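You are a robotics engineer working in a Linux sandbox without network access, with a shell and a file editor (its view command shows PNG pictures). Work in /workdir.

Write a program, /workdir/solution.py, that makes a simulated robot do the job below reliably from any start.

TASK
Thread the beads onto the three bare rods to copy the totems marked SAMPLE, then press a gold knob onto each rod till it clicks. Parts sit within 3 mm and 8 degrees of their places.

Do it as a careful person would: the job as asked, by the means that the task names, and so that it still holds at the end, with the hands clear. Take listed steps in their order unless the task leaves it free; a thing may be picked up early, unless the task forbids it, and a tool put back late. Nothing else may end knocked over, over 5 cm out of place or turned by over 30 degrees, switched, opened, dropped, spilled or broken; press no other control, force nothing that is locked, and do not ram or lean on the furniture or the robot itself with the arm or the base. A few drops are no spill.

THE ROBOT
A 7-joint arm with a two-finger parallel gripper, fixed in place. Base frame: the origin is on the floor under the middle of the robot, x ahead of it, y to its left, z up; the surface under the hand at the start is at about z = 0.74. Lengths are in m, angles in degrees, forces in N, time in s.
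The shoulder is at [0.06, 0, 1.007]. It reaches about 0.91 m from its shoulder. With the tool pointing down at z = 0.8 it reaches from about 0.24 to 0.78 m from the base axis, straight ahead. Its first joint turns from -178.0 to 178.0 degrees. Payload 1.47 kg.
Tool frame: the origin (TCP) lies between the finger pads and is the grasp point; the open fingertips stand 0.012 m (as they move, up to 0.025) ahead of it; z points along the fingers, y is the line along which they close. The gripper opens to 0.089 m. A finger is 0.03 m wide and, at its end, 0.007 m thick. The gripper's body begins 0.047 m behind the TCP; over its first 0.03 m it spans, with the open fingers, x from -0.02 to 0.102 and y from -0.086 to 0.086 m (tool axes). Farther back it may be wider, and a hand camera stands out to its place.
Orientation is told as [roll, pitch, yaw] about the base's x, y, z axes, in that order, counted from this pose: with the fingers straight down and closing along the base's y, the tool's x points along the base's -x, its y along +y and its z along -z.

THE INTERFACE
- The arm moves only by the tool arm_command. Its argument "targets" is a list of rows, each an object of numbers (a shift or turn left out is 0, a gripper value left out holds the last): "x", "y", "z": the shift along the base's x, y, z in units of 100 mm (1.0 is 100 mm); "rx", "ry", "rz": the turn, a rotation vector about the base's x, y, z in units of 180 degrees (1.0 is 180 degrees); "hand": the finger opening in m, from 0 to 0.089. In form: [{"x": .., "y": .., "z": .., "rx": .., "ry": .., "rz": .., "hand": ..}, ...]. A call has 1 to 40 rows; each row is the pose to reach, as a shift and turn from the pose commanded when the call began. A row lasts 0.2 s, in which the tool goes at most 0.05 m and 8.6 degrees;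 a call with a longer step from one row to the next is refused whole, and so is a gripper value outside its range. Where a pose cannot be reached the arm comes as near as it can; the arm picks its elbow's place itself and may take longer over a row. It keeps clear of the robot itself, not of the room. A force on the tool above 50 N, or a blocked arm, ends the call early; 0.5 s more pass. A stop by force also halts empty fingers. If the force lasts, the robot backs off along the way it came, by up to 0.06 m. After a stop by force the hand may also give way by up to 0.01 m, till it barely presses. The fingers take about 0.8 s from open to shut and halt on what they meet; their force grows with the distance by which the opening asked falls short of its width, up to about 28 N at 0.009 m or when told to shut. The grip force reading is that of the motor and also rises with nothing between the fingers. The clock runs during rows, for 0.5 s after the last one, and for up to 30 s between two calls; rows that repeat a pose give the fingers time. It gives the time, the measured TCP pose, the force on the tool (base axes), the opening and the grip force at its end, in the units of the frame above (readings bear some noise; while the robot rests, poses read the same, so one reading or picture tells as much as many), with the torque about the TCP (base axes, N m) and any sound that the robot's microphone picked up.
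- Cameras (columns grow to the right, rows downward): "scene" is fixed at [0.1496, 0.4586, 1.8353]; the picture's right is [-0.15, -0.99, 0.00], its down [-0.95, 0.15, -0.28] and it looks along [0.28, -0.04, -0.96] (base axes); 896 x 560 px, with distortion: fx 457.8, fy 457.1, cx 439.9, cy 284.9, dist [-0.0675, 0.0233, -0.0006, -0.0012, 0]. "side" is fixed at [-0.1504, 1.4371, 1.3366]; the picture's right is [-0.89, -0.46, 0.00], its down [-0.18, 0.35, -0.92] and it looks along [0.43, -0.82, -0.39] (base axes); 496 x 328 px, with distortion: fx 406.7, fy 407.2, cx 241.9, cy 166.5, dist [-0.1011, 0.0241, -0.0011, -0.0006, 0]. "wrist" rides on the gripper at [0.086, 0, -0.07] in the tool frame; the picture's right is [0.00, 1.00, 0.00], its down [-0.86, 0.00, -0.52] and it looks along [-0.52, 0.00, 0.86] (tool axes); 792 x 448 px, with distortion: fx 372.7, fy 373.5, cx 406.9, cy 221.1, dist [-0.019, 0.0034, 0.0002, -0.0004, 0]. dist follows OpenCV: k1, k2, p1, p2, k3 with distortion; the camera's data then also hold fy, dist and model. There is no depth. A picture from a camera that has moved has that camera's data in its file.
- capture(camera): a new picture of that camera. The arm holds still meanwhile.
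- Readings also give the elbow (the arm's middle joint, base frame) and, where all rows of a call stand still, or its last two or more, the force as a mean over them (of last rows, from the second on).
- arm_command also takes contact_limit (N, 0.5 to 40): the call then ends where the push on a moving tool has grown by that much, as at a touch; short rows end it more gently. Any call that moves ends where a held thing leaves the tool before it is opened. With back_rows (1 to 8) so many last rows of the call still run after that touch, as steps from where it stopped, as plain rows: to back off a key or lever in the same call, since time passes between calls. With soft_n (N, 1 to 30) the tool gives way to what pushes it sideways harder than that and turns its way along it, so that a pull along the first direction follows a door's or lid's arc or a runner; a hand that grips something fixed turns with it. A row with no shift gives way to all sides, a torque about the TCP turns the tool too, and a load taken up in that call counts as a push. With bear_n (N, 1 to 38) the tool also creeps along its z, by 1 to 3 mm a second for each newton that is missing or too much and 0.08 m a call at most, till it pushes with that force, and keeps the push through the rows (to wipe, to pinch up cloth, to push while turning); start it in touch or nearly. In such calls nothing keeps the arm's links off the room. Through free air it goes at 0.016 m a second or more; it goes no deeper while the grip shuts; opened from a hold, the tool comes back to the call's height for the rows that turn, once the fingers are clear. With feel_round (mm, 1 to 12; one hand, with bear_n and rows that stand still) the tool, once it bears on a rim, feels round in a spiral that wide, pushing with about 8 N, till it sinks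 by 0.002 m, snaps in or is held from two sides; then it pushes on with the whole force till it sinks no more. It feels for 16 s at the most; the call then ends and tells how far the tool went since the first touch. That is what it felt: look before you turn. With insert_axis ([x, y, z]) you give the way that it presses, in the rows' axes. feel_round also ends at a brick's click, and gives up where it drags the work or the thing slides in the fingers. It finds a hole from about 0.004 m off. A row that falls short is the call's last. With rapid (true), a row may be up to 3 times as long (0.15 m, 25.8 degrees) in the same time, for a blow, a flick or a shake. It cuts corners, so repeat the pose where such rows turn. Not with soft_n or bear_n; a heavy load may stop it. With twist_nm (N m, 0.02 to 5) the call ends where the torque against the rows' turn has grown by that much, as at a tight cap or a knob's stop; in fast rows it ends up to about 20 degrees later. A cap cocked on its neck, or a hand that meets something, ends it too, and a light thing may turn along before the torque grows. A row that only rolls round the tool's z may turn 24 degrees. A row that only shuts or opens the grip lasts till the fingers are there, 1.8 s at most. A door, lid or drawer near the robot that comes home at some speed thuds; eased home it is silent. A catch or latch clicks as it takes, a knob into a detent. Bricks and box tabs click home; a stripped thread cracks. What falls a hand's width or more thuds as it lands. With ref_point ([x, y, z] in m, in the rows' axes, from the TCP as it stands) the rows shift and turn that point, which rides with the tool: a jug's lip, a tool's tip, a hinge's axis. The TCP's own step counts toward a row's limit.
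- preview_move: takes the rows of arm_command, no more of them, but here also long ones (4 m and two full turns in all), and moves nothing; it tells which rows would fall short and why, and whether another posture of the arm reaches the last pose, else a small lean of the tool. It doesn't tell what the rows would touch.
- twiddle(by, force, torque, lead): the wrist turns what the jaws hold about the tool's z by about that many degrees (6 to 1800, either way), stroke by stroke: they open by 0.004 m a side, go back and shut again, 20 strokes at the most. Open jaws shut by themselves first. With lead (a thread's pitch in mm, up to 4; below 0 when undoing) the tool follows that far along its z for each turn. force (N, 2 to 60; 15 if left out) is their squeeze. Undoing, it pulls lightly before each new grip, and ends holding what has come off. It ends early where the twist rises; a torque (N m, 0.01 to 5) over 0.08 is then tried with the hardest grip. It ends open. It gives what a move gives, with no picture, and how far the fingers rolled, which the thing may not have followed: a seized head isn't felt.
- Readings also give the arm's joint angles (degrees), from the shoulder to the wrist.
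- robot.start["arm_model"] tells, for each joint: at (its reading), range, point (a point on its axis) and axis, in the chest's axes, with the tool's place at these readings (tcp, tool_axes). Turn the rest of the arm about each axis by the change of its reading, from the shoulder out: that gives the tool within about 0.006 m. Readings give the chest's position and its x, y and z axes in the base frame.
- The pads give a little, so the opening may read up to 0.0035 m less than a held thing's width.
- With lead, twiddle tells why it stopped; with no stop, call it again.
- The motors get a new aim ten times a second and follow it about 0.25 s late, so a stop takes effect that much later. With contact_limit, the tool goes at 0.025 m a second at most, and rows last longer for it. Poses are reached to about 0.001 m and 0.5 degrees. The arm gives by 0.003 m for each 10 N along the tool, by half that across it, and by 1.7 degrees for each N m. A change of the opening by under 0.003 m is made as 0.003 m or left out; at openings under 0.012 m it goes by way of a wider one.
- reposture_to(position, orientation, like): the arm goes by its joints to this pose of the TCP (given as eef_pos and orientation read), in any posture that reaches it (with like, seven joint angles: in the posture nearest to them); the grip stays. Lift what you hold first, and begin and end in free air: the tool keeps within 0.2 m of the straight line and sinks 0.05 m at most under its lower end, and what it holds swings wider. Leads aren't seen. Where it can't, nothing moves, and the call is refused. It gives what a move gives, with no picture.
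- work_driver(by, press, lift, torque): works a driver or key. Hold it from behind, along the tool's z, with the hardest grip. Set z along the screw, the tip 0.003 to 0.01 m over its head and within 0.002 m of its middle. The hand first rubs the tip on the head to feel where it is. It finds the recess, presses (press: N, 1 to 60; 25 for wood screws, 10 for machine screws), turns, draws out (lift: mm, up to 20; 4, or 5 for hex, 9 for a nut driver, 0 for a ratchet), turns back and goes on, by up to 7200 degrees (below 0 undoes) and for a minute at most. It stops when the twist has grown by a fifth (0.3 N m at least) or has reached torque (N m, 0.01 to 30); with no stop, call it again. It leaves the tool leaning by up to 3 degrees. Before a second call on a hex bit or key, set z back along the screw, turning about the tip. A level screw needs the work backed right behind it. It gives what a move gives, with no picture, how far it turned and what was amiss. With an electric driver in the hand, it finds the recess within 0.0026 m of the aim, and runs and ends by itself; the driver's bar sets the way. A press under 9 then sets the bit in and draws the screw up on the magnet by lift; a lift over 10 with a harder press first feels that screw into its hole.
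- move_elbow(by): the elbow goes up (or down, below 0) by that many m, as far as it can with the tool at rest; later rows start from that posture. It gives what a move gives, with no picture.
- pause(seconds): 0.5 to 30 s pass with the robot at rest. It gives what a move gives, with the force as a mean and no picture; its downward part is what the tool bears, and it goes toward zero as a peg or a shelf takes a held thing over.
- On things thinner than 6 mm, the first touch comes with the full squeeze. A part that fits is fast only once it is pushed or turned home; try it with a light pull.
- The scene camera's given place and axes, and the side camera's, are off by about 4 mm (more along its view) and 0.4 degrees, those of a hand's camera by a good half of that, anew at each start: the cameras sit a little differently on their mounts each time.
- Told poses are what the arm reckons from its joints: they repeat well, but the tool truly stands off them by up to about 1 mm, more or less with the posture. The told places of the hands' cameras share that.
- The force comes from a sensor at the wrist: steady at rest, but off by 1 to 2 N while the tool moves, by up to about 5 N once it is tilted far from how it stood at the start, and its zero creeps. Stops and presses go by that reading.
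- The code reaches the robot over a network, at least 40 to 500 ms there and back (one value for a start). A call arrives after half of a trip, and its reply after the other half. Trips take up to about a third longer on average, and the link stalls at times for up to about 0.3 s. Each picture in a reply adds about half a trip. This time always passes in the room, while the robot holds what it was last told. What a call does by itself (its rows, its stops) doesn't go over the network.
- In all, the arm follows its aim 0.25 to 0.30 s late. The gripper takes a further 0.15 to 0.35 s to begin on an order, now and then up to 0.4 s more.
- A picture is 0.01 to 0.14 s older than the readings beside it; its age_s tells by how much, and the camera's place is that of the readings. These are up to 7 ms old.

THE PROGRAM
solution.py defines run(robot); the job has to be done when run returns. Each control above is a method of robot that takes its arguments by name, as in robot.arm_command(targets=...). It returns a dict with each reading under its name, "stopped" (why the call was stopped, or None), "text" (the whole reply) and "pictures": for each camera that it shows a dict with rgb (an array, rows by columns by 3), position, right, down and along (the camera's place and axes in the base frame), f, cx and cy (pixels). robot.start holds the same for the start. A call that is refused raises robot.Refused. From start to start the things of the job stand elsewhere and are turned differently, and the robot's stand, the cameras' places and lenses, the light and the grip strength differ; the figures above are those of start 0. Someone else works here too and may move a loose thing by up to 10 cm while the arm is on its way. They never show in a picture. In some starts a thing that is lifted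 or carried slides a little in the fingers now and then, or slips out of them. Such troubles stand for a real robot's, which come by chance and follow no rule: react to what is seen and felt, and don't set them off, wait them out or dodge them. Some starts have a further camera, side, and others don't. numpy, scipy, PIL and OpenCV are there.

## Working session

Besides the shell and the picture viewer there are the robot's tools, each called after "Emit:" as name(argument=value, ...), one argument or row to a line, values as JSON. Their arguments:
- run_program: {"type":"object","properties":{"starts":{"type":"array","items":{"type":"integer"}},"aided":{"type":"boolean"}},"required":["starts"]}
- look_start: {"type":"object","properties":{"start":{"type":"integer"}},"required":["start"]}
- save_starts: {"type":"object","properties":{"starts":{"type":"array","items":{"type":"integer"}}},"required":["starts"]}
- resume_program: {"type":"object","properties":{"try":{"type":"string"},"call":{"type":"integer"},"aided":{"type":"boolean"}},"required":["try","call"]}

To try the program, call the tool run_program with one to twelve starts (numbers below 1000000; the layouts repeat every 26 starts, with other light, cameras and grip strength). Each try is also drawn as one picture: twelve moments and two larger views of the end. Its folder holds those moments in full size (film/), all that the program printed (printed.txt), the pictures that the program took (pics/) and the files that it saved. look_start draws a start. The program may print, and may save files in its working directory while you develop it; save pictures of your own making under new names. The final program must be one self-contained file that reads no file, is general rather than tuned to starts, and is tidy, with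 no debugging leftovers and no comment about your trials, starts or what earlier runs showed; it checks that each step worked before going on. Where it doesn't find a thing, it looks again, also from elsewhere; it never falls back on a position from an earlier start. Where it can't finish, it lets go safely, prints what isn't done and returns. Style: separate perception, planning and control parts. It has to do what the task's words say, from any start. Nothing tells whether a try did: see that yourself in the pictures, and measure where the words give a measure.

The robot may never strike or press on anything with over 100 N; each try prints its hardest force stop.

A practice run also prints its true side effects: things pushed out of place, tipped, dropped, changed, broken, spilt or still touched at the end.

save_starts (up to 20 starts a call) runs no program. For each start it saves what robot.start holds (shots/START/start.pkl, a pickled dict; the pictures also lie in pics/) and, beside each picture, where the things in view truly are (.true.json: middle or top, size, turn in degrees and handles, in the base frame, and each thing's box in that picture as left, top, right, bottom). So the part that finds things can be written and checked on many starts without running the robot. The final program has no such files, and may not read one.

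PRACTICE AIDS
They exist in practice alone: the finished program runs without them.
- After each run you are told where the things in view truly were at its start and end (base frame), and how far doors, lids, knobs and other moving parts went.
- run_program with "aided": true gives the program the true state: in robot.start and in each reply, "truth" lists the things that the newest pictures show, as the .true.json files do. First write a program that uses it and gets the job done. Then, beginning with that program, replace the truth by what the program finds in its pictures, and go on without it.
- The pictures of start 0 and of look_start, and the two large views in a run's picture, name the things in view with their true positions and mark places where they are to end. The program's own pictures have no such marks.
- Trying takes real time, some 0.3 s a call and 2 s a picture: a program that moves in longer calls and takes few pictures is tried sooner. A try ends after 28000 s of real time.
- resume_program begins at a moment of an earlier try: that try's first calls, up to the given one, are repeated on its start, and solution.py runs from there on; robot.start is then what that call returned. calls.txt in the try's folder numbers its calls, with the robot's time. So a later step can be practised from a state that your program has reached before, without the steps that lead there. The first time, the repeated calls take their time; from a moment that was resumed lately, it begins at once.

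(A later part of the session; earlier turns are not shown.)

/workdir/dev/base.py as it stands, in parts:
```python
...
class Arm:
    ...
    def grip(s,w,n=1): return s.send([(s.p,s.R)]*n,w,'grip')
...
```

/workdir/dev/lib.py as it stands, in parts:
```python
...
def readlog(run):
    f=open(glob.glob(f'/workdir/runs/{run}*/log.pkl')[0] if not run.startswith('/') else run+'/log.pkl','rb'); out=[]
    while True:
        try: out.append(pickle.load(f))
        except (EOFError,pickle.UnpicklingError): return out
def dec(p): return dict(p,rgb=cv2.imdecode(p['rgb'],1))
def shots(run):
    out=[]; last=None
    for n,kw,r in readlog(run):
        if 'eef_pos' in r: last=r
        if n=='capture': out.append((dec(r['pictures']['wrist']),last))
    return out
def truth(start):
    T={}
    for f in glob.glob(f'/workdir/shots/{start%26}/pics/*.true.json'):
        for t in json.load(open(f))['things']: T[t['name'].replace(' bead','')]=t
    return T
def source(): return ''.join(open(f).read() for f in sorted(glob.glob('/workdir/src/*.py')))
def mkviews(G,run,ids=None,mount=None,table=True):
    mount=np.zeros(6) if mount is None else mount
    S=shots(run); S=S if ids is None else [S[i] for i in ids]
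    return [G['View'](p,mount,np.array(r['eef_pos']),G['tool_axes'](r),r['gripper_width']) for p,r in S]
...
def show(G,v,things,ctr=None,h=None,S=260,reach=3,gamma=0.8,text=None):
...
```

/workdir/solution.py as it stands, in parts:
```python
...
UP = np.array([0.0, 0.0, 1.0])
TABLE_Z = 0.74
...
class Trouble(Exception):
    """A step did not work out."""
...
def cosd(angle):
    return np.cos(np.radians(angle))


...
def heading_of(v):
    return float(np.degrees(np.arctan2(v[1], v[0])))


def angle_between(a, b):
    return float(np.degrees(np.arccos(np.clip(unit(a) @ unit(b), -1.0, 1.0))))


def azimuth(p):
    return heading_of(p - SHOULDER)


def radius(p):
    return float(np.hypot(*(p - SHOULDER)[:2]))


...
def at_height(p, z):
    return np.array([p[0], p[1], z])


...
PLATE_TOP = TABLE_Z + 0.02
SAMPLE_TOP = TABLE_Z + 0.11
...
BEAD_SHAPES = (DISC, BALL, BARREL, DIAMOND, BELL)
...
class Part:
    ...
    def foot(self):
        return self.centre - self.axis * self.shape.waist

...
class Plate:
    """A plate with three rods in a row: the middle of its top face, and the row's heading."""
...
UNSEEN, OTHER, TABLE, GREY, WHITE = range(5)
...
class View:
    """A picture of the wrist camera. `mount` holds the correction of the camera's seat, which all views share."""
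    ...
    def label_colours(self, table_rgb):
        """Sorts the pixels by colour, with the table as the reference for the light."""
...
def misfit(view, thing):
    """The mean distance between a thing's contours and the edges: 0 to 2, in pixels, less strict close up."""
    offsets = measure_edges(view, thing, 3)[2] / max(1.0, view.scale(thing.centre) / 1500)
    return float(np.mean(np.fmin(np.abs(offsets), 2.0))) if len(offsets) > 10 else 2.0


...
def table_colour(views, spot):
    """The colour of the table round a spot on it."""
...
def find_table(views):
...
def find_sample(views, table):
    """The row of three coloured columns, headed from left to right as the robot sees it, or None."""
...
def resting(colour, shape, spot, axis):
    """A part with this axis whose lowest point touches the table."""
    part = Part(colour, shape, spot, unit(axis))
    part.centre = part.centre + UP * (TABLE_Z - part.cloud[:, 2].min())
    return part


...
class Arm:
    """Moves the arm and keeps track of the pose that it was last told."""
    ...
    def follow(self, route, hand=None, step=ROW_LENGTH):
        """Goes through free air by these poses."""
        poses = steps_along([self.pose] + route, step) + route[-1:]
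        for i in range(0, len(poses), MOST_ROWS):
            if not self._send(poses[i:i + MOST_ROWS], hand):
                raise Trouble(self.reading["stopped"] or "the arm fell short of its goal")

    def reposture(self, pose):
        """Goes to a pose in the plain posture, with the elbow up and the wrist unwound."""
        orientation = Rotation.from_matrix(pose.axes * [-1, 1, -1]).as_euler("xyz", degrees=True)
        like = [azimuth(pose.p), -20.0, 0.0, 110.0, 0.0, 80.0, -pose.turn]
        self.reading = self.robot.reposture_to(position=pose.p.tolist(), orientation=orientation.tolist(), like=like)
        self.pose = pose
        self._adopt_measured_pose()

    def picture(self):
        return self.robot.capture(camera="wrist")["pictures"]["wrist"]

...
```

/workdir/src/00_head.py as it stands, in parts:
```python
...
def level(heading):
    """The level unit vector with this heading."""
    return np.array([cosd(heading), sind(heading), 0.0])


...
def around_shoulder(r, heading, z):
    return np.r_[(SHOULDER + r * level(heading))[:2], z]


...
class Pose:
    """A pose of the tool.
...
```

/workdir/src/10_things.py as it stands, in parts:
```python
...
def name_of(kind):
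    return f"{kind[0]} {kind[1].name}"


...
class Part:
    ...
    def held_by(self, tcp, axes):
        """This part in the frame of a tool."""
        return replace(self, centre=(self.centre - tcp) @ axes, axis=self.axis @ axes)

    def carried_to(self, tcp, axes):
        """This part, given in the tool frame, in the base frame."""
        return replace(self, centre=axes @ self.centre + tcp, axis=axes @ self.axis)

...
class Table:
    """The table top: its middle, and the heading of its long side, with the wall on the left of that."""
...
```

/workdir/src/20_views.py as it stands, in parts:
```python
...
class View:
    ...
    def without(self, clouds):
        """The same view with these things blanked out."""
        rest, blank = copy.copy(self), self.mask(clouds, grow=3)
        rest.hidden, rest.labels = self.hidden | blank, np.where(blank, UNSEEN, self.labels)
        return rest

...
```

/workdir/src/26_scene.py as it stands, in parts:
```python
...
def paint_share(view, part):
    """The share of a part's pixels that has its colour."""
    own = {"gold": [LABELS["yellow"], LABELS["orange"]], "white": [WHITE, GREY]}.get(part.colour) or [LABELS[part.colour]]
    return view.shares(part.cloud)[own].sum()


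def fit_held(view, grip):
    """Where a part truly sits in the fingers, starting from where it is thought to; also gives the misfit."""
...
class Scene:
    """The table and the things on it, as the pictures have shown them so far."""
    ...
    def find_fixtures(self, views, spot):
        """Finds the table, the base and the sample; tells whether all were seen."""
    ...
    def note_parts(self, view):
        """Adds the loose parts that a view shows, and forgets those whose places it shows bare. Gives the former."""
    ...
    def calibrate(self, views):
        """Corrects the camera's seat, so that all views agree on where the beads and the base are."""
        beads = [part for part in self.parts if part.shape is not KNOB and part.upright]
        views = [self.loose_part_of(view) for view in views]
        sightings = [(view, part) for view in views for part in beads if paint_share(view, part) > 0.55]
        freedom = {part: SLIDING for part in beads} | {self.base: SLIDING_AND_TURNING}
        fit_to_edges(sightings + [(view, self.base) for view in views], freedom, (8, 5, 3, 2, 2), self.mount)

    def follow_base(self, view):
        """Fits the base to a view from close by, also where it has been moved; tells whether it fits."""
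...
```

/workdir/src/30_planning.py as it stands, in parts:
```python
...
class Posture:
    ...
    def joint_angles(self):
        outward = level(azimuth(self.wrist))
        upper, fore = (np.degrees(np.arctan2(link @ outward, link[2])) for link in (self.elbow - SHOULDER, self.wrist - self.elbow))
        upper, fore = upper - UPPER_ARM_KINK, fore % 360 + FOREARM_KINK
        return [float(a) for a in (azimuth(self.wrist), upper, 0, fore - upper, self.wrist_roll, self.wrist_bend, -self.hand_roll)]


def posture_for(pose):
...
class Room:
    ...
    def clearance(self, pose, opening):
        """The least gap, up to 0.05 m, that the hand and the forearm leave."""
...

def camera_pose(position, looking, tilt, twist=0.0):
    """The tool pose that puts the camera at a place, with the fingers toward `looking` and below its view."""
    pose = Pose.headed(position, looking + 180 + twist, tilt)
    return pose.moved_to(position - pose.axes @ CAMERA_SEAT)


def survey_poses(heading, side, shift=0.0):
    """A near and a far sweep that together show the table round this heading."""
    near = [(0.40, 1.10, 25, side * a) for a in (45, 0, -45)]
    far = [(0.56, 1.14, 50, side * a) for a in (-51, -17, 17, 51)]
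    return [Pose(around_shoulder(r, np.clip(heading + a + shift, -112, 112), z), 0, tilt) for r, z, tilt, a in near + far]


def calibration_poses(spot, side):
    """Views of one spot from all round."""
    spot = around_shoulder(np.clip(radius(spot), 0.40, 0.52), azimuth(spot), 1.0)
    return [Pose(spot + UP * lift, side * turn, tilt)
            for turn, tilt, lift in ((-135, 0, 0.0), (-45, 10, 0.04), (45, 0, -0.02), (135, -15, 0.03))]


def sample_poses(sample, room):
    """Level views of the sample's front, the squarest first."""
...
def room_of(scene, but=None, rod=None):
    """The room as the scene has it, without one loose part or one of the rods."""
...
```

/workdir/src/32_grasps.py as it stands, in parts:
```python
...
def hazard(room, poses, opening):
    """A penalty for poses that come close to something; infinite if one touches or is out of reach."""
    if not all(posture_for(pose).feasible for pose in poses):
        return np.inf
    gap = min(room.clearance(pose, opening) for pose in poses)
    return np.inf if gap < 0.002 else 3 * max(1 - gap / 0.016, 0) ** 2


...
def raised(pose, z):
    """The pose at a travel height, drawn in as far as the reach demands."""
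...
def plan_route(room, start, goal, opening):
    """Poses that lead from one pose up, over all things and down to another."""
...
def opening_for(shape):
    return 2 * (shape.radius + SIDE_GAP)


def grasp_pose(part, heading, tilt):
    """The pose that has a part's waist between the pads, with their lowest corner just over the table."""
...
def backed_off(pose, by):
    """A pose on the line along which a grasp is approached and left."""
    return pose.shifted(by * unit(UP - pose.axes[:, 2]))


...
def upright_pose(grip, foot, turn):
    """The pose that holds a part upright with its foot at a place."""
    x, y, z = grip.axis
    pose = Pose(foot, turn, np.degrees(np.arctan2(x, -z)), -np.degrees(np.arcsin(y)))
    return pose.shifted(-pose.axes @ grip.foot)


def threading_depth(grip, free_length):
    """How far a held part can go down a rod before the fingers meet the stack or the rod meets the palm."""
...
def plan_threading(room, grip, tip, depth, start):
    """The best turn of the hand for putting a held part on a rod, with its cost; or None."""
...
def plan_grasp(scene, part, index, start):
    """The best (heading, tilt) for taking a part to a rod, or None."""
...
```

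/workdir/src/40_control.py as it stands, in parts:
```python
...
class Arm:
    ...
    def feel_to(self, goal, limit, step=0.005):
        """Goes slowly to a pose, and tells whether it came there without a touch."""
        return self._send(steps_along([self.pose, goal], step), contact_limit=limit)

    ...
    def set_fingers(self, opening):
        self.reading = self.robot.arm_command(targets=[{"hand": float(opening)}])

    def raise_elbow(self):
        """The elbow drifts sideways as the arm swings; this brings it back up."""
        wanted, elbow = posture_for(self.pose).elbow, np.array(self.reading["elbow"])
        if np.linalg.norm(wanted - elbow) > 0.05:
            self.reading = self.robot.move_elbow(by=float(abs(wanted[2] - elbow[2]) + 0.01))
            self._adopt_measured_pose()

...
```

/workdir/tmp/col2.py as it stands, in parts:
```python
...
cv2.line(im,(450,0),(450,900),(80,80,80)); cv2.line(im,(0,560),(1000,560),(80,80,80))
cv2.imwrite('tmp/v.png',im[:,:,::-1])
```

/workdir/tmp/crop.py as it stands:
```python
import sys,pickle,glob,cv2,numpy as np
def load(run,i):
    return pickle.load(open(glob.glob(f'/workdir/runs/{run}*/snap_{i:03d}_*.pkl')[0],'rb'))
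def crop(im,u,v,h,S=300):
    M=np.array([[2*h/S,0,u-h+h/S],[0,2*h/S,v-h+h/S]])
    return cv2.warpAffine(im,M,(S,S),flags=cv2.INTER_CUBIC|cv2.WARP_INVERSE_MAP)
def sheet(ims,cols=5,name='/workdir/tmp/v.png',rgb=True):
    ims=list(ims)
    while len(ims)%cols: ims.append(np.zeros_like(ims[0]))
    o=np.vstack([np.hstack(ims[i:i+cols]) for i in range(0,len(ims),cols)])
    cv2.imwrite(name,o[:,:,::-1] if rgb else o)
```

```bash
cd /workdir && sed -i 's/self.wrist_bend, -self.hand_roll)/self.wrist_bend, self.hand_roll)/' src/30_planning.py && cat > src/50_job.py <<'EOF'


# ======================================================================================
# The job
# ======================================================================================

HOVER = 0.02  # of a held part over the rod's tip while it is lined up


class Job:
    """The steps of the job, each of which checks its outcome."""

    def __init__(self, robot):
        self.arm, self.scene = Arm(robot), Scene()
        camera = robot.start["pictures"]["scene"]
        along = np.array(camera["along"])
        self.workplace = camera["position"] + along * (TABLE_Z - camera["position"][2]) / along[2]
        self.grip = None  # the held part, in the tool frame

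    # ---------------------------------------------------------------- moving and looking

    def look(self):
        arm = self.arm
        view = View(arm.picture(), self.scene.mount, arm.position, arm.axes, arm.opening)
        if self.scene.light is not None:
            view.label_colours(self.scene.light)
        return view

    def route_to(self, goal, hand=None, rod=None, but=None):
        opening = max(self.arm.opening, hand or 0.0)
        return plan_route(room_of(self.scene, but, rod), self.arm.pose, goal, opening)

    def travel(self, goal, hand=None, rod=None):
        *high, goal = self.route_to(goal, hand, rod)
        self.arm.follow(high, hand)
        self.arm.raise_elbow()
        self.arm.follow([goal])

    # ---------------------------------------------------------------- getting to know the scene

    def sweep(self, shift):
        heading = azimuth(self.workplace)
        views = []
        for pose in survey_poses(heading, 1 if azimuth(self.arm.pose.p) > heading else -1, shift):
            if not views:
                self.arm.follow([raised(self.arm.pose, 1.12)], hand=0.0)
                self.arm.reposture(pose)
            self.arm.follow([pose])
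            self.arm.raise_elbow()
            views.append(self.look())
        return views

    def survey(self):
        """Finds the things, calibrates the camera on them and reads the sample."""
        scene, views = self.scene, []
        for shift in (0, 15, -15):
            views += self.sweep(shift)
            if scene.find_fixtures(views, self.workplace):
                break
        else:
            raise Trouble("the base and the sample were not both found")
        fronts = sample_poses(scene.sample, room_of(scene))
        side = 1 if not fronts or fronts[0].turn > 0 else -1
        for pose in calibration_poses(scene.base.centre, side):
            if posture_for(pose).feasible and room_of(scene).clearance(pose, 0.0) > 0.02:
                self.travel(pose)
                views.append(self.look())
        for view in views:
            scene.note_parts(view)
        scene.calibrate(views)
        self.read_sample(fronts, views)

    def read_sample(self, poses, others):
        scene, fronts = self.scene, []
        for pose in poses:
            self.travel(pose)
            fronts.append(self.look())
            on_hand = [part.kind for part in scene.parts]
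            steady = read_sample(scene.sample, fronts[-2:], others, on_hand)
            wanted = sum(scene.sample.stacks, [])
            log("sample", steady, [[name_of(kind) for kind in stack] for stack in scene.sample.stacks])
            if steady and all(wanted.count(kind) <= on_hand.count(kind) for kind in wanted):
                break
        if not fronts:
            raise Trouble("the sample can't be seen from the front")
        if cosd(scene.base.heading - scene.sample.heading) < 0:
            scene.base.heading += 180

    # ---------------------------------------------------------------- picking

    def known_part(self, kind):
        parts = [part for part in self.scene.parts if part.kind == kind]
        if not parts:
            raise Trouble(f"no {name_of(kind)} was found")
        return min(parts, key=self.scene.doubts.get)

    def seen_again(self, part):
        """Looks at a part; gives it as it is now, or None if it isn't about where it was."""
        found = [seen for seen in self.scene.note_parts(self.look())
                 if seen.kind == part.kind and np.linalg.norm(seen.centre - part.centre) < 0.01]
        return found[0] if found else None

    def pick(self, kind, index):
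        arm, scene = self.arm, self.scene
        part = self.known_part(kind)
        option = plan_grasp(scene, part, index, arm.pose)
        if not option:
            raise Trouble(f"there is no way to grasp the {name_of(kind)}")
        opening = opening_for(part.shape)
        grasp = grasp_pose(part, *option)
        log("pick", name_of(kind), part.centre, "turn", grasp.turn, "tilt", grasp.tilt)
        *high, near = self.route_to(backed_off(grasp, LOOK_BACK), opening)
        arm.follow(high, opening)
        arm.raise_elbow()
        part = self.seen_again(part)
        if part:
            arm.follow([backed_off(grasp_pose(part, *option), LOOK_BACK)])
            part = self.seen_again(part)
        if not part:
            raise Trouble(f"the {name_of(kind)} is not where it was")
        grasp = grasp_pose(part, option[0] if part.upright else heading_of(-part.axis), option[1])
        if hazard(room_of(scene, but=part), [grasp, backed_off(grasp, 0.02)], opening) == np.inf:
            raise Trouble(f"something is in the way at the {name_of(kind)}")
        arm.follow([backed_off(grasp, 0.036)])
        if not arm.feel_to(grasp, 8.0) and np.linalg.norm(arm.position - grasp.p) > 0.003:
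            arm.follow([backed_off(grasp, LOOK_BACK)])
            raise Trouble(f"the fingers met something on the way to the {name_of(kind)}")
        arm.set_fingers(0.0)
        log("gripped", part.centre, arm.opening, arm.force)
        if abs(arm.opening + 0.0006 - 2 * part.shape.radius) > 0.0025:
            arm.set_fingers(opening)
            arm.follow([backed_off(grasp, LOOK_BACK)])
            raise Trouble(f"the fingers missed the {name_of(kind)}")
        self.grip = part.held_by(arm.position, arm.axes)
        self.grip.centre[1] = 0.0
        del scene.doubts[part]
        arm.follow([backed_off(grasp, LOOK_BACK)])

    # ---------------------------------------------------------------- threading

    def line_up(self):
        """Looks where the held part and the base truly are."""
        view = self.look()
        before, base = self.grip, self.scene.base
        self.grip, error = fit_held(view, self.grip)
        held = self.grip.carried_to(view.tcp, view.tool_axes)
        found = self.scene.follow_base(view.without([held.cloud]))
        log("line up", round(error, 2), (self.grip.foot - before.foot) * 1000, angle_between(self.grip.axis, before.axis),
            "base", found, (self.scene.base.centre - base.centre) * 1000, self.scene.base.heading - base.heading)
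        if not found:
            raise Trouble("the base is not where it was")

    def thread(self, index):
        arm, scene = self.arm, self.scene
        tip = scene.tip(index)
        depth = threading_depth(self.grip, tip[2] - scene.base.top(index)[2])
        plan = plan_threading(room_of(scene, rod=index), self.grip, tip, depth, arm.pose)
        if not plan:
            raise Trouble("there is no way to the rod")
        turn = plan[0]
        log("thread", index, "turn", turn, "depth", depth)
        self.travel(upright_pose(self.grip, tip + UP * HOVER, turn), rod=index)
        for _ in range(4):
            self.line_up()
            tip = scene.tip(index)
            arm.follow([upright_pose(self.grip, tip + UP * 0.004, turn)])
            arrived = arm.feel_to(upright_pose(self.grip, tip - UP * depth, turn), 7.0)
            sunk = tip[2] - self.grip.carried_to(arm.position, arm.axes).foot[2]
            log("sunk", arrived, round(sunk * 1000, 1), arm.force)
            if arrived or sunk > 0.008:
                break
            arm.follow([upright_pose(self.grip, tip + UP * HOVER, turn)])
        else:
            raise Trouble("the part does not go onto the rod")
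        grip, self.grip = self.grip, None
        arm.set_fingers(opening_for(grip.shape))
        arm.follow([upright_pose(grip, tip + UP * 0.04, turn)])
        scene.base.stacks[index].append(grip.kind)
        view = self.look()
        part = scene.base.parts(index)[-1]
        log("on the rod", round(paint_share(view, part), 2), round(misfit(view, part), 2))

    def press(self, index):
        pass

    def run(self):
        self.survey()
        for index, totem in enumerate(self.scene.sample.stacks):
            for kind in totem:
                for attempt in range(4):
                    try:
                        self.pick(kind, index)
                        break
                    except Trouble as trouble:
                        log("TROUBLE", trouble)
                self.thread(index)


def run(robot):
    Job(robot).run()
EOF
cat > dev/rec.py <<'EOF'


class Recorder:
    def __init__(s,robot):
        import pickle; s.r=robot; s.start=robot.start; s.Refused=robot.Refused; s.f=open('log.pkl','wb'); s.pk=pickle; s.n=0; s.pics=0; s.put('start',{},robot.start)
    def put(s,name,kw,r):
        r=dict(r); r.pop('text',None) if name=='arm_command' else None
        if r.get('pictures'): r['pictures']={k:dict(v,rgb=cv2.imencode('.png',v['rgb'],[cv2.IMWRITE_PNG_COMPRESSION,1])[1]) for k,v in r['pictures'].items()}
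        s.pk.dump((name,kw,r),s.f); s.f.flush()
        if r.get('heard'): log('HEARD',r['heard'])
        if r.get('stopped') and not 'contact_limit' in kw: log('STOPPED',r['stopped'])
        if 'clock' in r: s.clock=r['clock']
    def __getattr__(s,name):
        def call(**kw):
            s.n+=1; s.pics+=name=='capture'
            try: r=getattr(s.r,name)(**kw)
            except s.r.Refused as e:
                s.put(name,kw,{'refused':str(e)}); raise
            s.put(name,kw,r); return r
        return call
_run=run; _R=[]; _LOG=open('dev.txt','w')
def log(*a):
    R=_R[0] if _R else None
    print(f'c{R.n} p{R.pics-1} t{R.clock:.0f}' if R else '',*[np.round(x,4 if np.abs(x).max()<1.5 else 1) if isinstance(x,np.ndarray) else round(float(x),3) if isinstance(x,(float,np.floating)) else x for x in a],file=_LOG,flush=True)
def run(robot):
    np.set_printoptions(suppress=True); _R.append(Recorder(robot)); _run(_R[0])
EOF
cat > build.sh <<'EOF'
#!/bin/bash
cd /workdir; cat src/*.py dev/rec.py > solution.py; python3 -m py_compile solution.py && python3 -m pyflakes solution.py 2>/dev/null; wc -l solution.py
EOF
chmod +x build.sh; ./build.sh
cat > tmp/plan.py <<'EOF'
import sys; sys.path.insert(0,'/workdir/dev')
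from lib import *
exec(source()); SH={s.name:s for s in BEAD_SHAPES}
K=lambda t:[(n.split()[0],SH[n.split()[1]]) for n in t.split(',')]
ST=[K('green bell,white ball,pink disc,yellow barrel,blue diamond'),K('blue bell,yellow disc,red ball,white disc,green barrel,pink diamond,blue disc'),K('orange bell,blue barrel,white diamond,green disc,yellow ball')]
def scene_for(s):
    st=pickle.load(open(f'/workdir/shots/{s}/start.pkl','rb')); sc=Scene(); c=st['pictures']['scene']
    v=View(c,sc.mount,np.array([0,0,-5.]),np.eye(3),0.); v.hidden[:]=False
    spot=c['position']+c['along']*(TABLE_Z-c['position'][2])/c['along'][2]
    sc.light=table_colour([v],spot); v.label_colours(sc.light); v.labels[v.labels==WHITE]=OTHER; sc.table=find_table([v],sc.light); sc.sample=find_sample([v,v],sc.table)
    T=truth(s); b=T.pop('totem base'); sc.base=Plate(at_height(b['centre'],PLATE_TOP),b['yaw'])
    for n,t in T.items(): sc.doubts[resting(*K(n)[0],np.array(t['centre']),UP)]=0
    return sc,v
if __name__=='__main__':
    S={}
    for s in range(26):
        sc,v=scene_for(s); S[s]=(sc.table.centre,sc.table.heading,sc.sample and (sc.sample.centre,sc.sample.heading))
        print(s,sc.table.centre[:2],sc.table.heading,sc.sample and (round(radius(sc.sample.centre),2),round(azimuth(sc.sample.centre)),round(sc.sample.heading-sc.table.heading)),end='; ')
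    pickle.dump(S,open('/workdir/tmp/fix.pkl','wb'))
EOF
python3 tmp/plan.py
```

```text
1509 solution.py
0 [0.54  0.305] -90.0 (0.89, 48, 14); 1 [0.34 0.55] -45.0 (0.56, 86, 89); 2 [0.42  0.565] -45.0 (0.94, 65, 41); 3 [0.34  0.555] -45.0 (0.9, 74, -7); 4 [0.585 0.055] -90.0 (0.84, 24, -14); 5 [0.54 0.29] -90.0 (0.53, 12, 82); 6 [0.445 0.46 ] -45.0 (0.92, 59, -3); 7 [0.635 0.11 ] -90.0 (0.81, 33, 10); 8 [0.525 0.39 ] -45.0 (0.85, 59, 21); 9 [0.52  0.385] -45.0 (0.9, 52, 5); 10 [0.385 0.515] -45.0 (0.86, 67, -15); 11 [0.635 0.155] -90.0 (0.9, 23, 18); 12 [0.45 0.45] -45.0 (0.87, 61, 1); 13 [0.59 0.06] -90.0 (0.85, 16, 6); 14 [ 0.585 -0.045] -90.0 (0.82, 9, 6); 15 [0.595 0.05 ] -90.0 (0.81, 30, 14); 16 [0.54  0.295] -90.0 (0.85, 48, -2); 17 [0.45 0.45] -45.0 (0.88, 59, 9); 18 [0.54  0.195] -90.0 (0.86, 29, -6); 19 [0.64  0.115] -90.0 (0.5, -29, 258); 20 [0.52 0.38] -45.0 (0.84, 60, 41); 21 [0.585 0.045] -90.0 (0.79, 15, -6); 22 [ 0.635 -0.09 ] -90.0 (0.83, 12, -14); 23 [0.585 0.295] -45.0 (0.82, 48, -23); 24 [0.64  0.095] -90.0 (0.92, 22, -14); 25 [0.45 0.46] -45.0 (0.88, 66, 13); 
```

```bash
cd /workdir && cat > tmp/plan2.py <<'EOF'
import sys; sys.path.insert(0,'/workdir/tmp')
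from plan import *
S=pickle.load(open('/workdir/tmp/fix.pkl','rb'))
def scene2(s):
    sc=Scene(); tc,th,(c,h)=S[s]; sc.table=Table(tc,th)
    if radius(c)<0.7: c=tc+0.27*level(th+90)-0.35*level(th); h=th
    sc.sample=Plate(at_height(c,SAMPLE_TOP),h,ST)
    T=truth(s); b=T.pop('totem base'); sc.base=Plate(at_height(b['centre'],PLATE_TOP),b['yaw'])
    if cosd(sc.base.heading-h)<0: sc.base.heading+=180
    for n,t in T.items(): sc.doubts[resting(*K(n)[0],np.array(t['centre']),UP)]=0
    return sc
if __name__=='__main__':
  for s in map(int,sys.argv[1:]):
    sc=scene2(s); cur=Pose(around_shoulder(0.45,azimuth(sc.base.centre),1.05)); out=[]; t0=time.time()
    for i in range(3):
        for kind in ST[i]:
            ps=[p for p in sc.parts if p.kind==kind]
            if ps:
                p=ps[0]; o=plan_grasp(sc,p,i,cur)
                if not o: out.append(f'[NOGRASP {name_of(kind)} r{radius(p.centre):.2f}]')
                else:
                    try:
                        g=grasp_pose(p,*o); near=backed_off(g,LOOK_BACK); op=opening_for(p.shape); r1=plan_route(room_of(sc),cur,near,op)
                        gap=room_of(sc,but=p).clearance(g,op); del sc.doubts[p]; grip=p.held_by(g.p,g.axes); tip=sc.tip(i); d=threading_depth(grip,tip[2]-sc.base.top(i)[2])
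                        turn,c=plan_threading(room_of(sc,rod=i),grip,tip,d,near); hv=upright_pose(grip,tip+UP*0.02,turn)
                        r2=plan_route(room_of(sc,rod=i),near,hv,2*p.shape.radius); cur=upright_pose(grip,tip+UP*0.04,turn)
                        out.append(f'{g.tilt:.0f}/{g.turn:.0f}/{turn}'+(f'g{gap*1000:.0f}' if gap<0.008 else '')+'v'*(len(r1)+len(r2)-6)+'^'*int(max(r1[0].p[2],r2[0].p[2])>1))
                    except Trouble as e: out.append(f'[{e} {name_of(kind)} r{radius(p.centre):.2f}]')
            sc.base.stacks[i].append(kind)
    print(s,f'{time.time()-t0:.0f}s',' '.join(out),flush=True)
EOF
(python3 tmp/plan2.py $(seq 0 12) > tmp/a.txt 2>&1 & python3 tmp/plan2.py $(seq 13 25) > tmp/b.txt 2>&1; wait); cat tmp/a.txt tmp/b.txt
```

```text
0 7s 0/0/0^ 0/0/0 0/0/0 0/0/0 0/0/0 20/0/0 0/0/0 0/0/0 10/0/0 0/0/0 -10/0/0 0/0/0 10/0/-15 20/-30/0 10/0/-15
1 7s 0/0/0^ 0/0/0 0/0/0 0/0/0 0/0/0 0/0/0 0/0/0 0/0/0 0/-15/0 25/0/0 0/0/0 0/0/0 0/-75/-60 0/-75/-60 0/0/-60
2 10s 25/0/-45^ 30/0/-30 0/0/15 0/0/0 0/0/0 0/30/0 0/0/0 0/0/0 10/0/0 20/-30/0 0/0/0 0/0/0 0/0/-60 0/0/-60 15/-45/30
3 6s 0/0/0^ 10/0/0 0/0/0 0/0/0 0/0/0 0/0/0 0/0/0 0/0/0 15/0/0 0/0/0 10/-15/0 0/0/0 0/0/30 0/0/30 0/0/30
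4 8s 0/0/15^ 0/0/15 0/0/15 0/135/15 0/0/15 0/0/0 0/-15/0 0/60/0 0/0/0 0/0/0 0/0/0 0/0/0 0/0/-45 0/0/-45 0/0/-45
5 6s 30/0/-60^ 0/0/0 0/0/0 0/0/0 0/-15/0 0/15/0 0/0/0 0/0/0 0/0/0 0/0/0 -10/0/0 0/0/0 0/0/15 0/0/15 0/0/15
6 7s 0/0/15^ 0/0/0 10/0/30 0/60/0 0/0/0 0/0/0 0/0/0 0/0/0 0/0/0 10/0/0 0/0/0 0/0/0 0/0/-60 10/0/30 0/0/-60
7 6s 0/0/15^ 0/0/15 0/0/15 0/0/0 0/0/15 0/0/0 10/0/0 0/60/0 0/0/0 0/-30/0 10/0/0 10/0/0 0/45/45 0/0/-45 0/0/-45
8 8s 0/30/0^ 0/0/0 0/15/0 0/0/0 0/0/0 10/0/0 10/-45/0 10/0/0 10/0/0 10/-45/0 10/0/0 10/-30/0 25/-45/0 25/-30/15 25/30/15
9 6s 10/-15/-45^ 0/0/15 0/0/15 0/0/0 30/0/-30 0/0/0 0/0/0 10/0/0 0/0/0 0/0/0 25/0/0 0/0/0 0/0/-45 0/0/-45 0/0/-45
10 5s 0/0/15^ 0/0/15 10/0/30 0/0/0 0/0/0 0/0/0 0/0/0 0/0/0 0/-15/0 0/0/0 0/0/0 0/0/0 0/0/-60 10/0/30 0/0/-60
11 8s 10/-45/15^ 0/0/0 0/0/0 0/0/0 10/0/0 0/0/0 0/0/0 0/0/0 10/0/0 0/0/0 0/0/0 0/0/0 0/30/-75 0/0/-75 0/0/-75
12 7s 0/0/0^ 0/0/0 0/0/0 0/0/0 0/0/0 0/0/0 0/0/0 10/0/0 0/0/0 0/0/0 0/0/0 0/0/0 10/0/30 10/0/15 0/0/30
13 5s 0/0/15^ 10/0/15 0/0/15 0/0/15 0/0/0 0/0/0 10/0/0 0/0/0 0/-15/0 0/0/0 0/0/0 0/0/0 0/0/0 0/0/0 0/0/0
14 5s 0/0/-30^ 0/0/-30 0/0/-30 0/0/-30 0/0/-15 0/0/0 0/0/0 0/0/0 0/0/0 0/0/0 0/0/0 10/0/0 0/0/0 0/0/0 0/0/0
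15 9s 0/0/15^ 0/0/15 0/0/15 0/0/0 0/0/15 0/0/0 0/0/0 0/0/0 0/0/0 0/0/0 0/0/0 0/0/0 35/-30/30 0/0/-45 0/0/-45
16 8s 0/0/0^ 0/0/0 0/0/0 0/0/0 -10/0/0 0/15/0 0/0/0 0/0/0 0/0/0 0/45/0 0/0/0 0/0/0 0/0/-75 35/-30/30 0/0/-75
17 6s 10/0/0^ 10/0/0 10/0/0 10/0/0 10/-45/0 0/0/0 0/0/0 0/0/0 0/0/0 0/0/0 0/0/0 0/0/0 0/0/-30 0/0/-30 0/0/-30
18 7s 0/75/0^ 0/0/0 0/-15/0 -18/0/0 -10/0/0 0/0/0 0/0/0 0/0/0 0/0/0 0/0/0 0/0/0 0/0/0 0/0/-75 10/0/15 0/0/-75
19 10s 0/0/15^ 15/0/-15 0/0/15 0/0/0 0/-75/-60 0/0/0 0/0/0 0/0/0 20/0/0 0/-15/0 0/0/0 35/-30/-30 0/0/-60 0/0/-45 0/0/-60
20 5s 0/0/-30^ 10/0/-30 0/0/-30 0/0/-30 0/0/0 0/0/0 0/0/0 0/0/0 0/0/0 0/0/0 0/0/0 0/0/0 0/0/0 0/0/0 0/0/0
21 9s 0/0/15^ 0/0/15 0/0/15 0/0/0 0/-30/15g6 0/0/0 15/0/0 0/0/0 0/0/0 0/105/0 0/0/0 0/0/0 0/0/-45 0/0/-45 0/0/-45
22 12s 20/-60/0^ 20/0/0 20/-45/0 20/30/0 20/-46/0 10/0/0 10/0/0 10/0/0^ 10/-45/0 10/0/0^ 15/0/0 10/0/0 10/0/-30 15/0/0 10/0/-30
23 6s 0/0/30^ 10/0/0 0/0/30 0/-30/0 0/-15/-30 0/0/0 0/15/0 10/0/0 0/-15/0 0/30/0 20/0/0 10/0/0 0/0/-30 0/0/-30 0/-15/-30
24 6s 0/0/15^ 0/0/15 0/0/15 0/0/0 0/0/15 0/0/0 10/0/0 0/0/0 0/0/0 0/0/0 0/0/0 0/0/0 0/0/-60 0/0/-45 0/0/-60
25 5s 0/0/15^ 0/0/15 0/0/15 0/0/0 0/0/15 0/0/0 0/0/0 0/0/0 0/0/0 0/0/0 0/0/0 0/0/0 0/0/-45 0/0/-45 0/0/-45
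```

Emit:
run_program(
  starts=[47],
  aided=true,
)

```text
start 47: the program crashed; ended at 117 s after 62 calls; force stops 0; side effects: none; picture: runs/013_start47/film.png
truly, at the start (base frame, m): totem base middle [0.48, 0.05, 0.829], turned -90.0 degrees; green bell bead middle [0.341, 0.067, 0.752], turned -14.0 degrees; white ball bead middle [0.406, -0.146, 0.756], turned -45.0 degrees; pink disc bead middle [0.308, -0.013, 0.746], turned -117.0 degrees; yellow barrel bead middle [0.56, -0.045, 0.754], turned -125.0 degrees; blue diamond bead middle [0.398, -0.026, 0.752], turned 9.0 degrees; blue bell bead middle [0.328, 0.309, 0.752], turned -37.0 degrees; yellow disc bead middle [0.806, -0.16, 0.746], turned -79.0 degrees; red ball bead middle [0.495, 0.318, 0.756], turned -48.0 degrees; white disc bead middle [0.321, 0.455, 0.746], turned 133.0 degrees; green barrel bead middle [0.39, 0.166, 0.754], turned -172.0 degrees; pink diamond bead middle [0.543, -0.23, 0.752], turned -75.0 degrees; blue disc bead middle [0.691, -0.153, 0.746], turned -21.0 degrees; orange bell bead middle [0.273, -0.242, 0.752], turned -99.0 degrees; blue barrel bead middle [0.392, 0.508, 0.754], turned -89.0 degrees; white diamond bead middle [0.313, -0.167, 0.752], turned -80.0 degrees
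truly, at the end (base frame, m): totem base middle [0.48, 0.05, 0.829], turned -90.0 degrees; green bell bead middle [0.481, 0.135, 0.772], turned 3.0 degrees; white ball bead middle [0.406, -0.146, 0.756], turned -45.0 degrees; pink disc bead middle [0.308, -0.013, 0.746], turned -117.0 degrees; yellow barrel bead middle [0.56, -0.045, 0.754], turned -125.0 degrees; blue diamond bead middle [0.398, -0.026, 0.752], turned 9.0 degrees; blue bell bead middle [0.328, 0.309, 0.752], turned -37.0 degrees; yellow disc bead middle [0.806, -0.16, 0.746], turned -79.0 degrees; red ball bead middle [0.495, 0.318, 0.756], turned -48.0 degrees; white disc bead middle [0.321, 0.455, 0.746], turned 133.0 degrees; green barrel bead middle [0.39, 0.166, 0.754], turned -172.0 degrees; pink diamond bead middle [0.543, -0.23, 0.752], turned -75.0 degrees; blue disc bead middle [0.691, -0.153, 0.746], turned -21.0 degrees; orange bell bead middle [0.273, -0.242, 0.752], turned -99.0 degrees; blue barrel bead middle [0.392, 0.508, 0.754], turned -89.0 degrees; white diamond bead middle [0.313, -0.167, 0.752], turned -80.0 degrees
Traceback (most recent call last):
  File "solution.py", line 1509, in run
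    np.set_printoptions(suppress=True); _R.append(Recorder(robot)); _run(_R[0])
                                                                    ~~~~^^^^^^^
  File "solution.py", line 1483, in run
    Job(robot).run()
    ~~~~~~~~~~~~~~^^
  File "solution.py", line 1479, in run
    self.thread(index)
    ~~~~~~~~~~~^^^^^^^
  File "solution.py", line 1439, in thread
    depth = threading_depth(self.grip, tip[2] - scene.base.top(index)[2])
  File "solution.py", line 1131, in threading_depth
    if grip.shape is KNOB:
       ^^^^^^^^^^
AttributeError: 'NoneType' object has no attribute 'shape'
```

```bash
cd /workdir; ls runs | tail -1; cat runs/$(ls runs | tail -1)/dev.txt | cut -c1-200
```

```text
013_start47
c30 p10 t63 sample True [['green bell', 'white ball', 'pink disc', 'yellow barrel', 'blue diamond'], ['blue bell', 'yellow disc', 'red ball', 'white disc', 'green barrel', 'pink diamond', 'blue disc']
c30 p10 t63 pick green bell [0.3437 0.0661 0.745 ] turn 0.0 tilt 0
c37 p12 t84 gripped [0.3426 0.0663 0.745 ] 0.048 [ 0.1  0.  -0.1]
c38 p12 t85 thread 0 turn 15 depth 0.06
c41 p13 t90 line up 0.36 [-0.0832  0.492  -0.8668] 0.401 base True [-0.4414  1.121   0.    ] 0.031
c43 p13 t93 sunk False 2.1 [ 0.   0.  -0.4]
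c45 p14 t94 line up 0.29 [-0.0507  0.3016 -0.0067] 5.314 base True [ 0.1582 -1.2411  0.    ] -0.06
c47 p14 t97 sunk False 2.8 [-0.4  0.2 -1. ]
c49 p15 t98 line up 0.26 [-0.663  -0.3282  0.538 ] 0.088 base True [-0.6279  0.9718  0.    ] 0.002
c51 p15 t101 sunk False 2.7 [ 0.1  0.2 -0.8]
c53 p16 t102 line up 0.25 [ 0.4346  0.3485 -0.3222] 0.114 base True [ 0.2179 -0.0643  0.    ] 0.051
c55 p16 t107 sunk True 60.5 [ 0.1  0.1 -0.9]
c58 p17 t110 on the rod 0.9 1.17
c58 p17 t110 pick white ball [ 0.4078 -0.1471  0.756 ] turn 0.0 tilt 0
c62 p19 t117 TROUBLE the white ball is not where it was
c62 p19 t117 TROUBLE no white ball was found
c62 p19 t117 TROUBLE no white ball was found
c62 p19 t117 TROUBLE no white ball was found
```

```bash
cd /workdir && cat > dev/replay.py <<'EOF'
"""Replays a run's log to the current source: returns the Job at call n (perception recomputed)."""
from lib import *
class Stop(Exception): pass
class Fake:
    class Refused(Exception): pass
    def __init__(s,run,upto):
        s.L=readlog(run); s.start=s.fix(s.L[0][2]); s.i=0; s.upto=upto; s.pic=-1
    def fix(s,r): return dict(r,pictures={k:dec(v) for k,v in r['pictures'].items()}) if r.get('pictures') else r
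    def __getattr__(s,name):
        def call(**kw):
            s.i+=1
            if s.i>s.upto or s.i>=len(s.L): raise Stop
            n,k,r=s.L[s.i]
            if n!=name: print('DIVERGED',s.i,n,name); raise Stop
            s.pic+=n=='capture'
            if 'refused' in r: raise s.Refused(r['refused'])
            return s.fix(r)
        return call
def replay(G,run,upto,quiet=True):
    f=Fake(run,upto); G['log']=(lambda *a:None) if quiet else (lambda *a:print(f'c{f.i} p{f.pic}',*[round(float(x),3) if isinstance(x,(float,np.floating)) else x for x in a])); j=G['Job'](f)
    try: j.run()
    except Stop: pass
    return j
def truth_at(run):
    """truth per picture index"""
    return [{t['name'].replace(' bead',''):t for t in (r.get('truth') or [])} for n,kw,r in readlog(run) if n=='capture']
EOF
cat > tmp/t.py <<'EOF'
import sys; sys.path.insert(0,'/workdir/dev')
from replay import *
exec(source()); G=globals(); run='013_start47'
j=replay(G,run,40); sc=j.scene; print('mount',sc.mount); T=truth(47)
print('base',(sc.base.centre-T['totem base']['centre'])[:2]*1000,sc.base.heading)
print(np.array([(p.centre-T[name_of(p.kind)]['centre'])[:2]*1000 for p in sc.parts if name_of(p.kind) in T]).round(1).T)
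print([(name_of(p.kind),round(d,2)) for p,d in sc.doubts.items() if name_of(p.kind) not in T])
V=mkviews(G,run,mount=sc.mount); ims=[]
for v in V: v.label_colours(sc.light)
for i in (13,14):
    v=V[i]; g,e=fit_held(v,j.grip); h=g.carried_to(v.tcp,v.tool_axes); w=v.without([h.cloud]); sc.follow_base(w)
    print(i,(sc.base.centre-T['totem base']['centre'])[:2]*1000, misfit(w,sc.base))
    ims+=[show(G,w,[sc.base],S=700,ctr=np.array([400,224]),h=330)[110:590],show(G,v,[h],S=480)]
cv2.imwrite('tmp/v.png',np.vstack([np.hstack(ims[:2]),np.hstack(ims[2:])])[...,::-1])
print(truth_at(run)[13])
EOF
python3 tmp/t.py
```

```text
mount [-0.0006 -0.0005  0.0012  0.0029 -0.0047 -0.0017]
base [ 2.3679 -0.4889] 269.97069981202793
[[ 3.5  2.4  2.9  2.2  2.2  2.5  2.7  1.9  1.8  1.5  2.3  2.5  1.6  1.1]
 [-1.3  0.1 -0.6  0.5 -0.1 -1.1 -1.8 -1.3 -1.1 -2.2 -1.3 -0.4  0.4 -1.3]]
[('gold knob', np.float64(0.55)), ('yellow ball', np.float64(0.63)), ('gold knob', np.float64(0.7)), ('gold knob', np.float64(0.55)), ('red disc', np.float64(0.79)), ('green disc', np.float64(0.57)), ('pink ball', np.float64(0.59))]
13 [1.9264 0.632 ] 0.6484581121278461
14 [ 2.0847 -0.6091] 0.6158763864561702
{'totem base': {'name': 'totem base', 'centre': [0.48, 0.05, 0.829], 'size': [0.25, 0.08, 0.178], 'yaw': -90.0, 'tilt': 0, 'foot_top_z': [0.74, 0.918]}, 'green bell': {'name': 'green bell bead', 'centre': [0.481, 0.134, 0.926], 'size': [0.048, 0.048, 0.024], 'yaw': 4.0, 'tilt': 0, 'foot_top_z': [0.914, 0.938]}, 'white ball': {'name': 'white ball bead', 'centre': [0.406, -0.146, 0.756], 'size': [0.039, 0.039, 0.032], 'yaw': -45.0, 'tilt': 0, 'foot_top_z': [0.74, 0.772]}, 'pink disc': {'name': 'pink disc bead', 'centre': [0.308, -0.013, 0.746], 'size': [0.052, 0.052, 0.012], 'yaw': -117.0, 'tilt': 0, 'foot_top_z':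 [0.74, 0.752]}, 'yellow barrel': {'name': 'yellow barrel bead', 'centre': [0.56, -0.045, 0.754], 'size': [0.03, 0.03, 0.028], 'yaw': -125.0, 'tilt': 0, 'foot_top_z': [0.74, 0.768]}, 'blue diamond': {'name': 'blue diamond bead', 'centre': [0.398, -0.026, 0.752], 'size': [0.045, 0.045, 0.024], 'yaw': 9.0, 'tilt': 0, 'foot_top_z': [0.74, 0.764]}, 'blue bell': {'name': 'blue bell bead', 'centre': [0.328, 0.309, 0.752], 'size': [0.048, 0.048, 0.024], 'yaw': -37.0, 'tilt': 0, 'foot_top_z': [0.74, 0.764]}, 'yellow disc': {'name': 'yellow disc bead', 'centre': [0.806, -0.16, 0.746], 'size': [0.052, 0.052, 0.012], 'yaw': -79.0, 'tilt': 0, 'foot_top_z': [0.74, 0.752]}, 'red ball': {'name': 'red ball bead', 'centre': [0.495, 0.318, 0.756], 'size': [0.039, 0.039, 0.032], 'yaw': -48.0, 'tilt': 0, 'foot_top_z': [0.74, 0.772]}, 'white disc': {'name': 'white disc bead', 'centre': [0.321, 0.455, 0.746], 'size': [0.052, 0.052, 0.012], 'yaw': 133.0, 'tilt': 0, 'foot_top_z': [0.74, 0.752]}, 'green barrel': {'name': 'green barrel bead', 'centre': [0.39, 0.166, 0.754], 'size': [0.03, 0.03, 0.028], 'yaw': -172.0, 'tilt': 0, 'foot_top_z': [0.74, 0.768]}, 'pink diamond': {'name': 'pink diamond bead', 'centre': [0.543, -0.23, 0.752], 'size': [0.045, 0.045, 0.024], 'yaw': -75.0, 'tilt': 0, 'foot_top_z': [0.74, 0.764]}, 'blue disc': {'name': 'blue disc bead', 'centre': [0.691, -0.153, 0.746], 'size': [0.052, 0.052, 0.012], 'yaw': -21.0, 'tilt': 0, 'foot_top_z': [0.74, 0.752]}, 'orange bell': {'name': 'orange bell bead', 'centre': [0.273, -0.242, 0.752], 'size': [0.048, 0.048, 0.024], 'yaw': -99.0, 'tilt': 0, 'foot_top_z': [0.74, 0.764]}, 'blue barrel': {'name': 'blue barrel bead', 'centre': [0.392, 0.508, 0.754], 'size': [0.03, 0.03, 0.028], 'yaw': -89.0, 'tilt': 0, 'foot_top_z': [0.74, 0.768]}, 'white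 diamond': {'name': 'white diamond bead', 'centre': [0.313, -0.167, 0.752], 'size': [0.045, 0.045, 0.024], 'yaw': -80.0, 'tilt': 0, 'foot_top_z': [0.74, 0.764]}}
```

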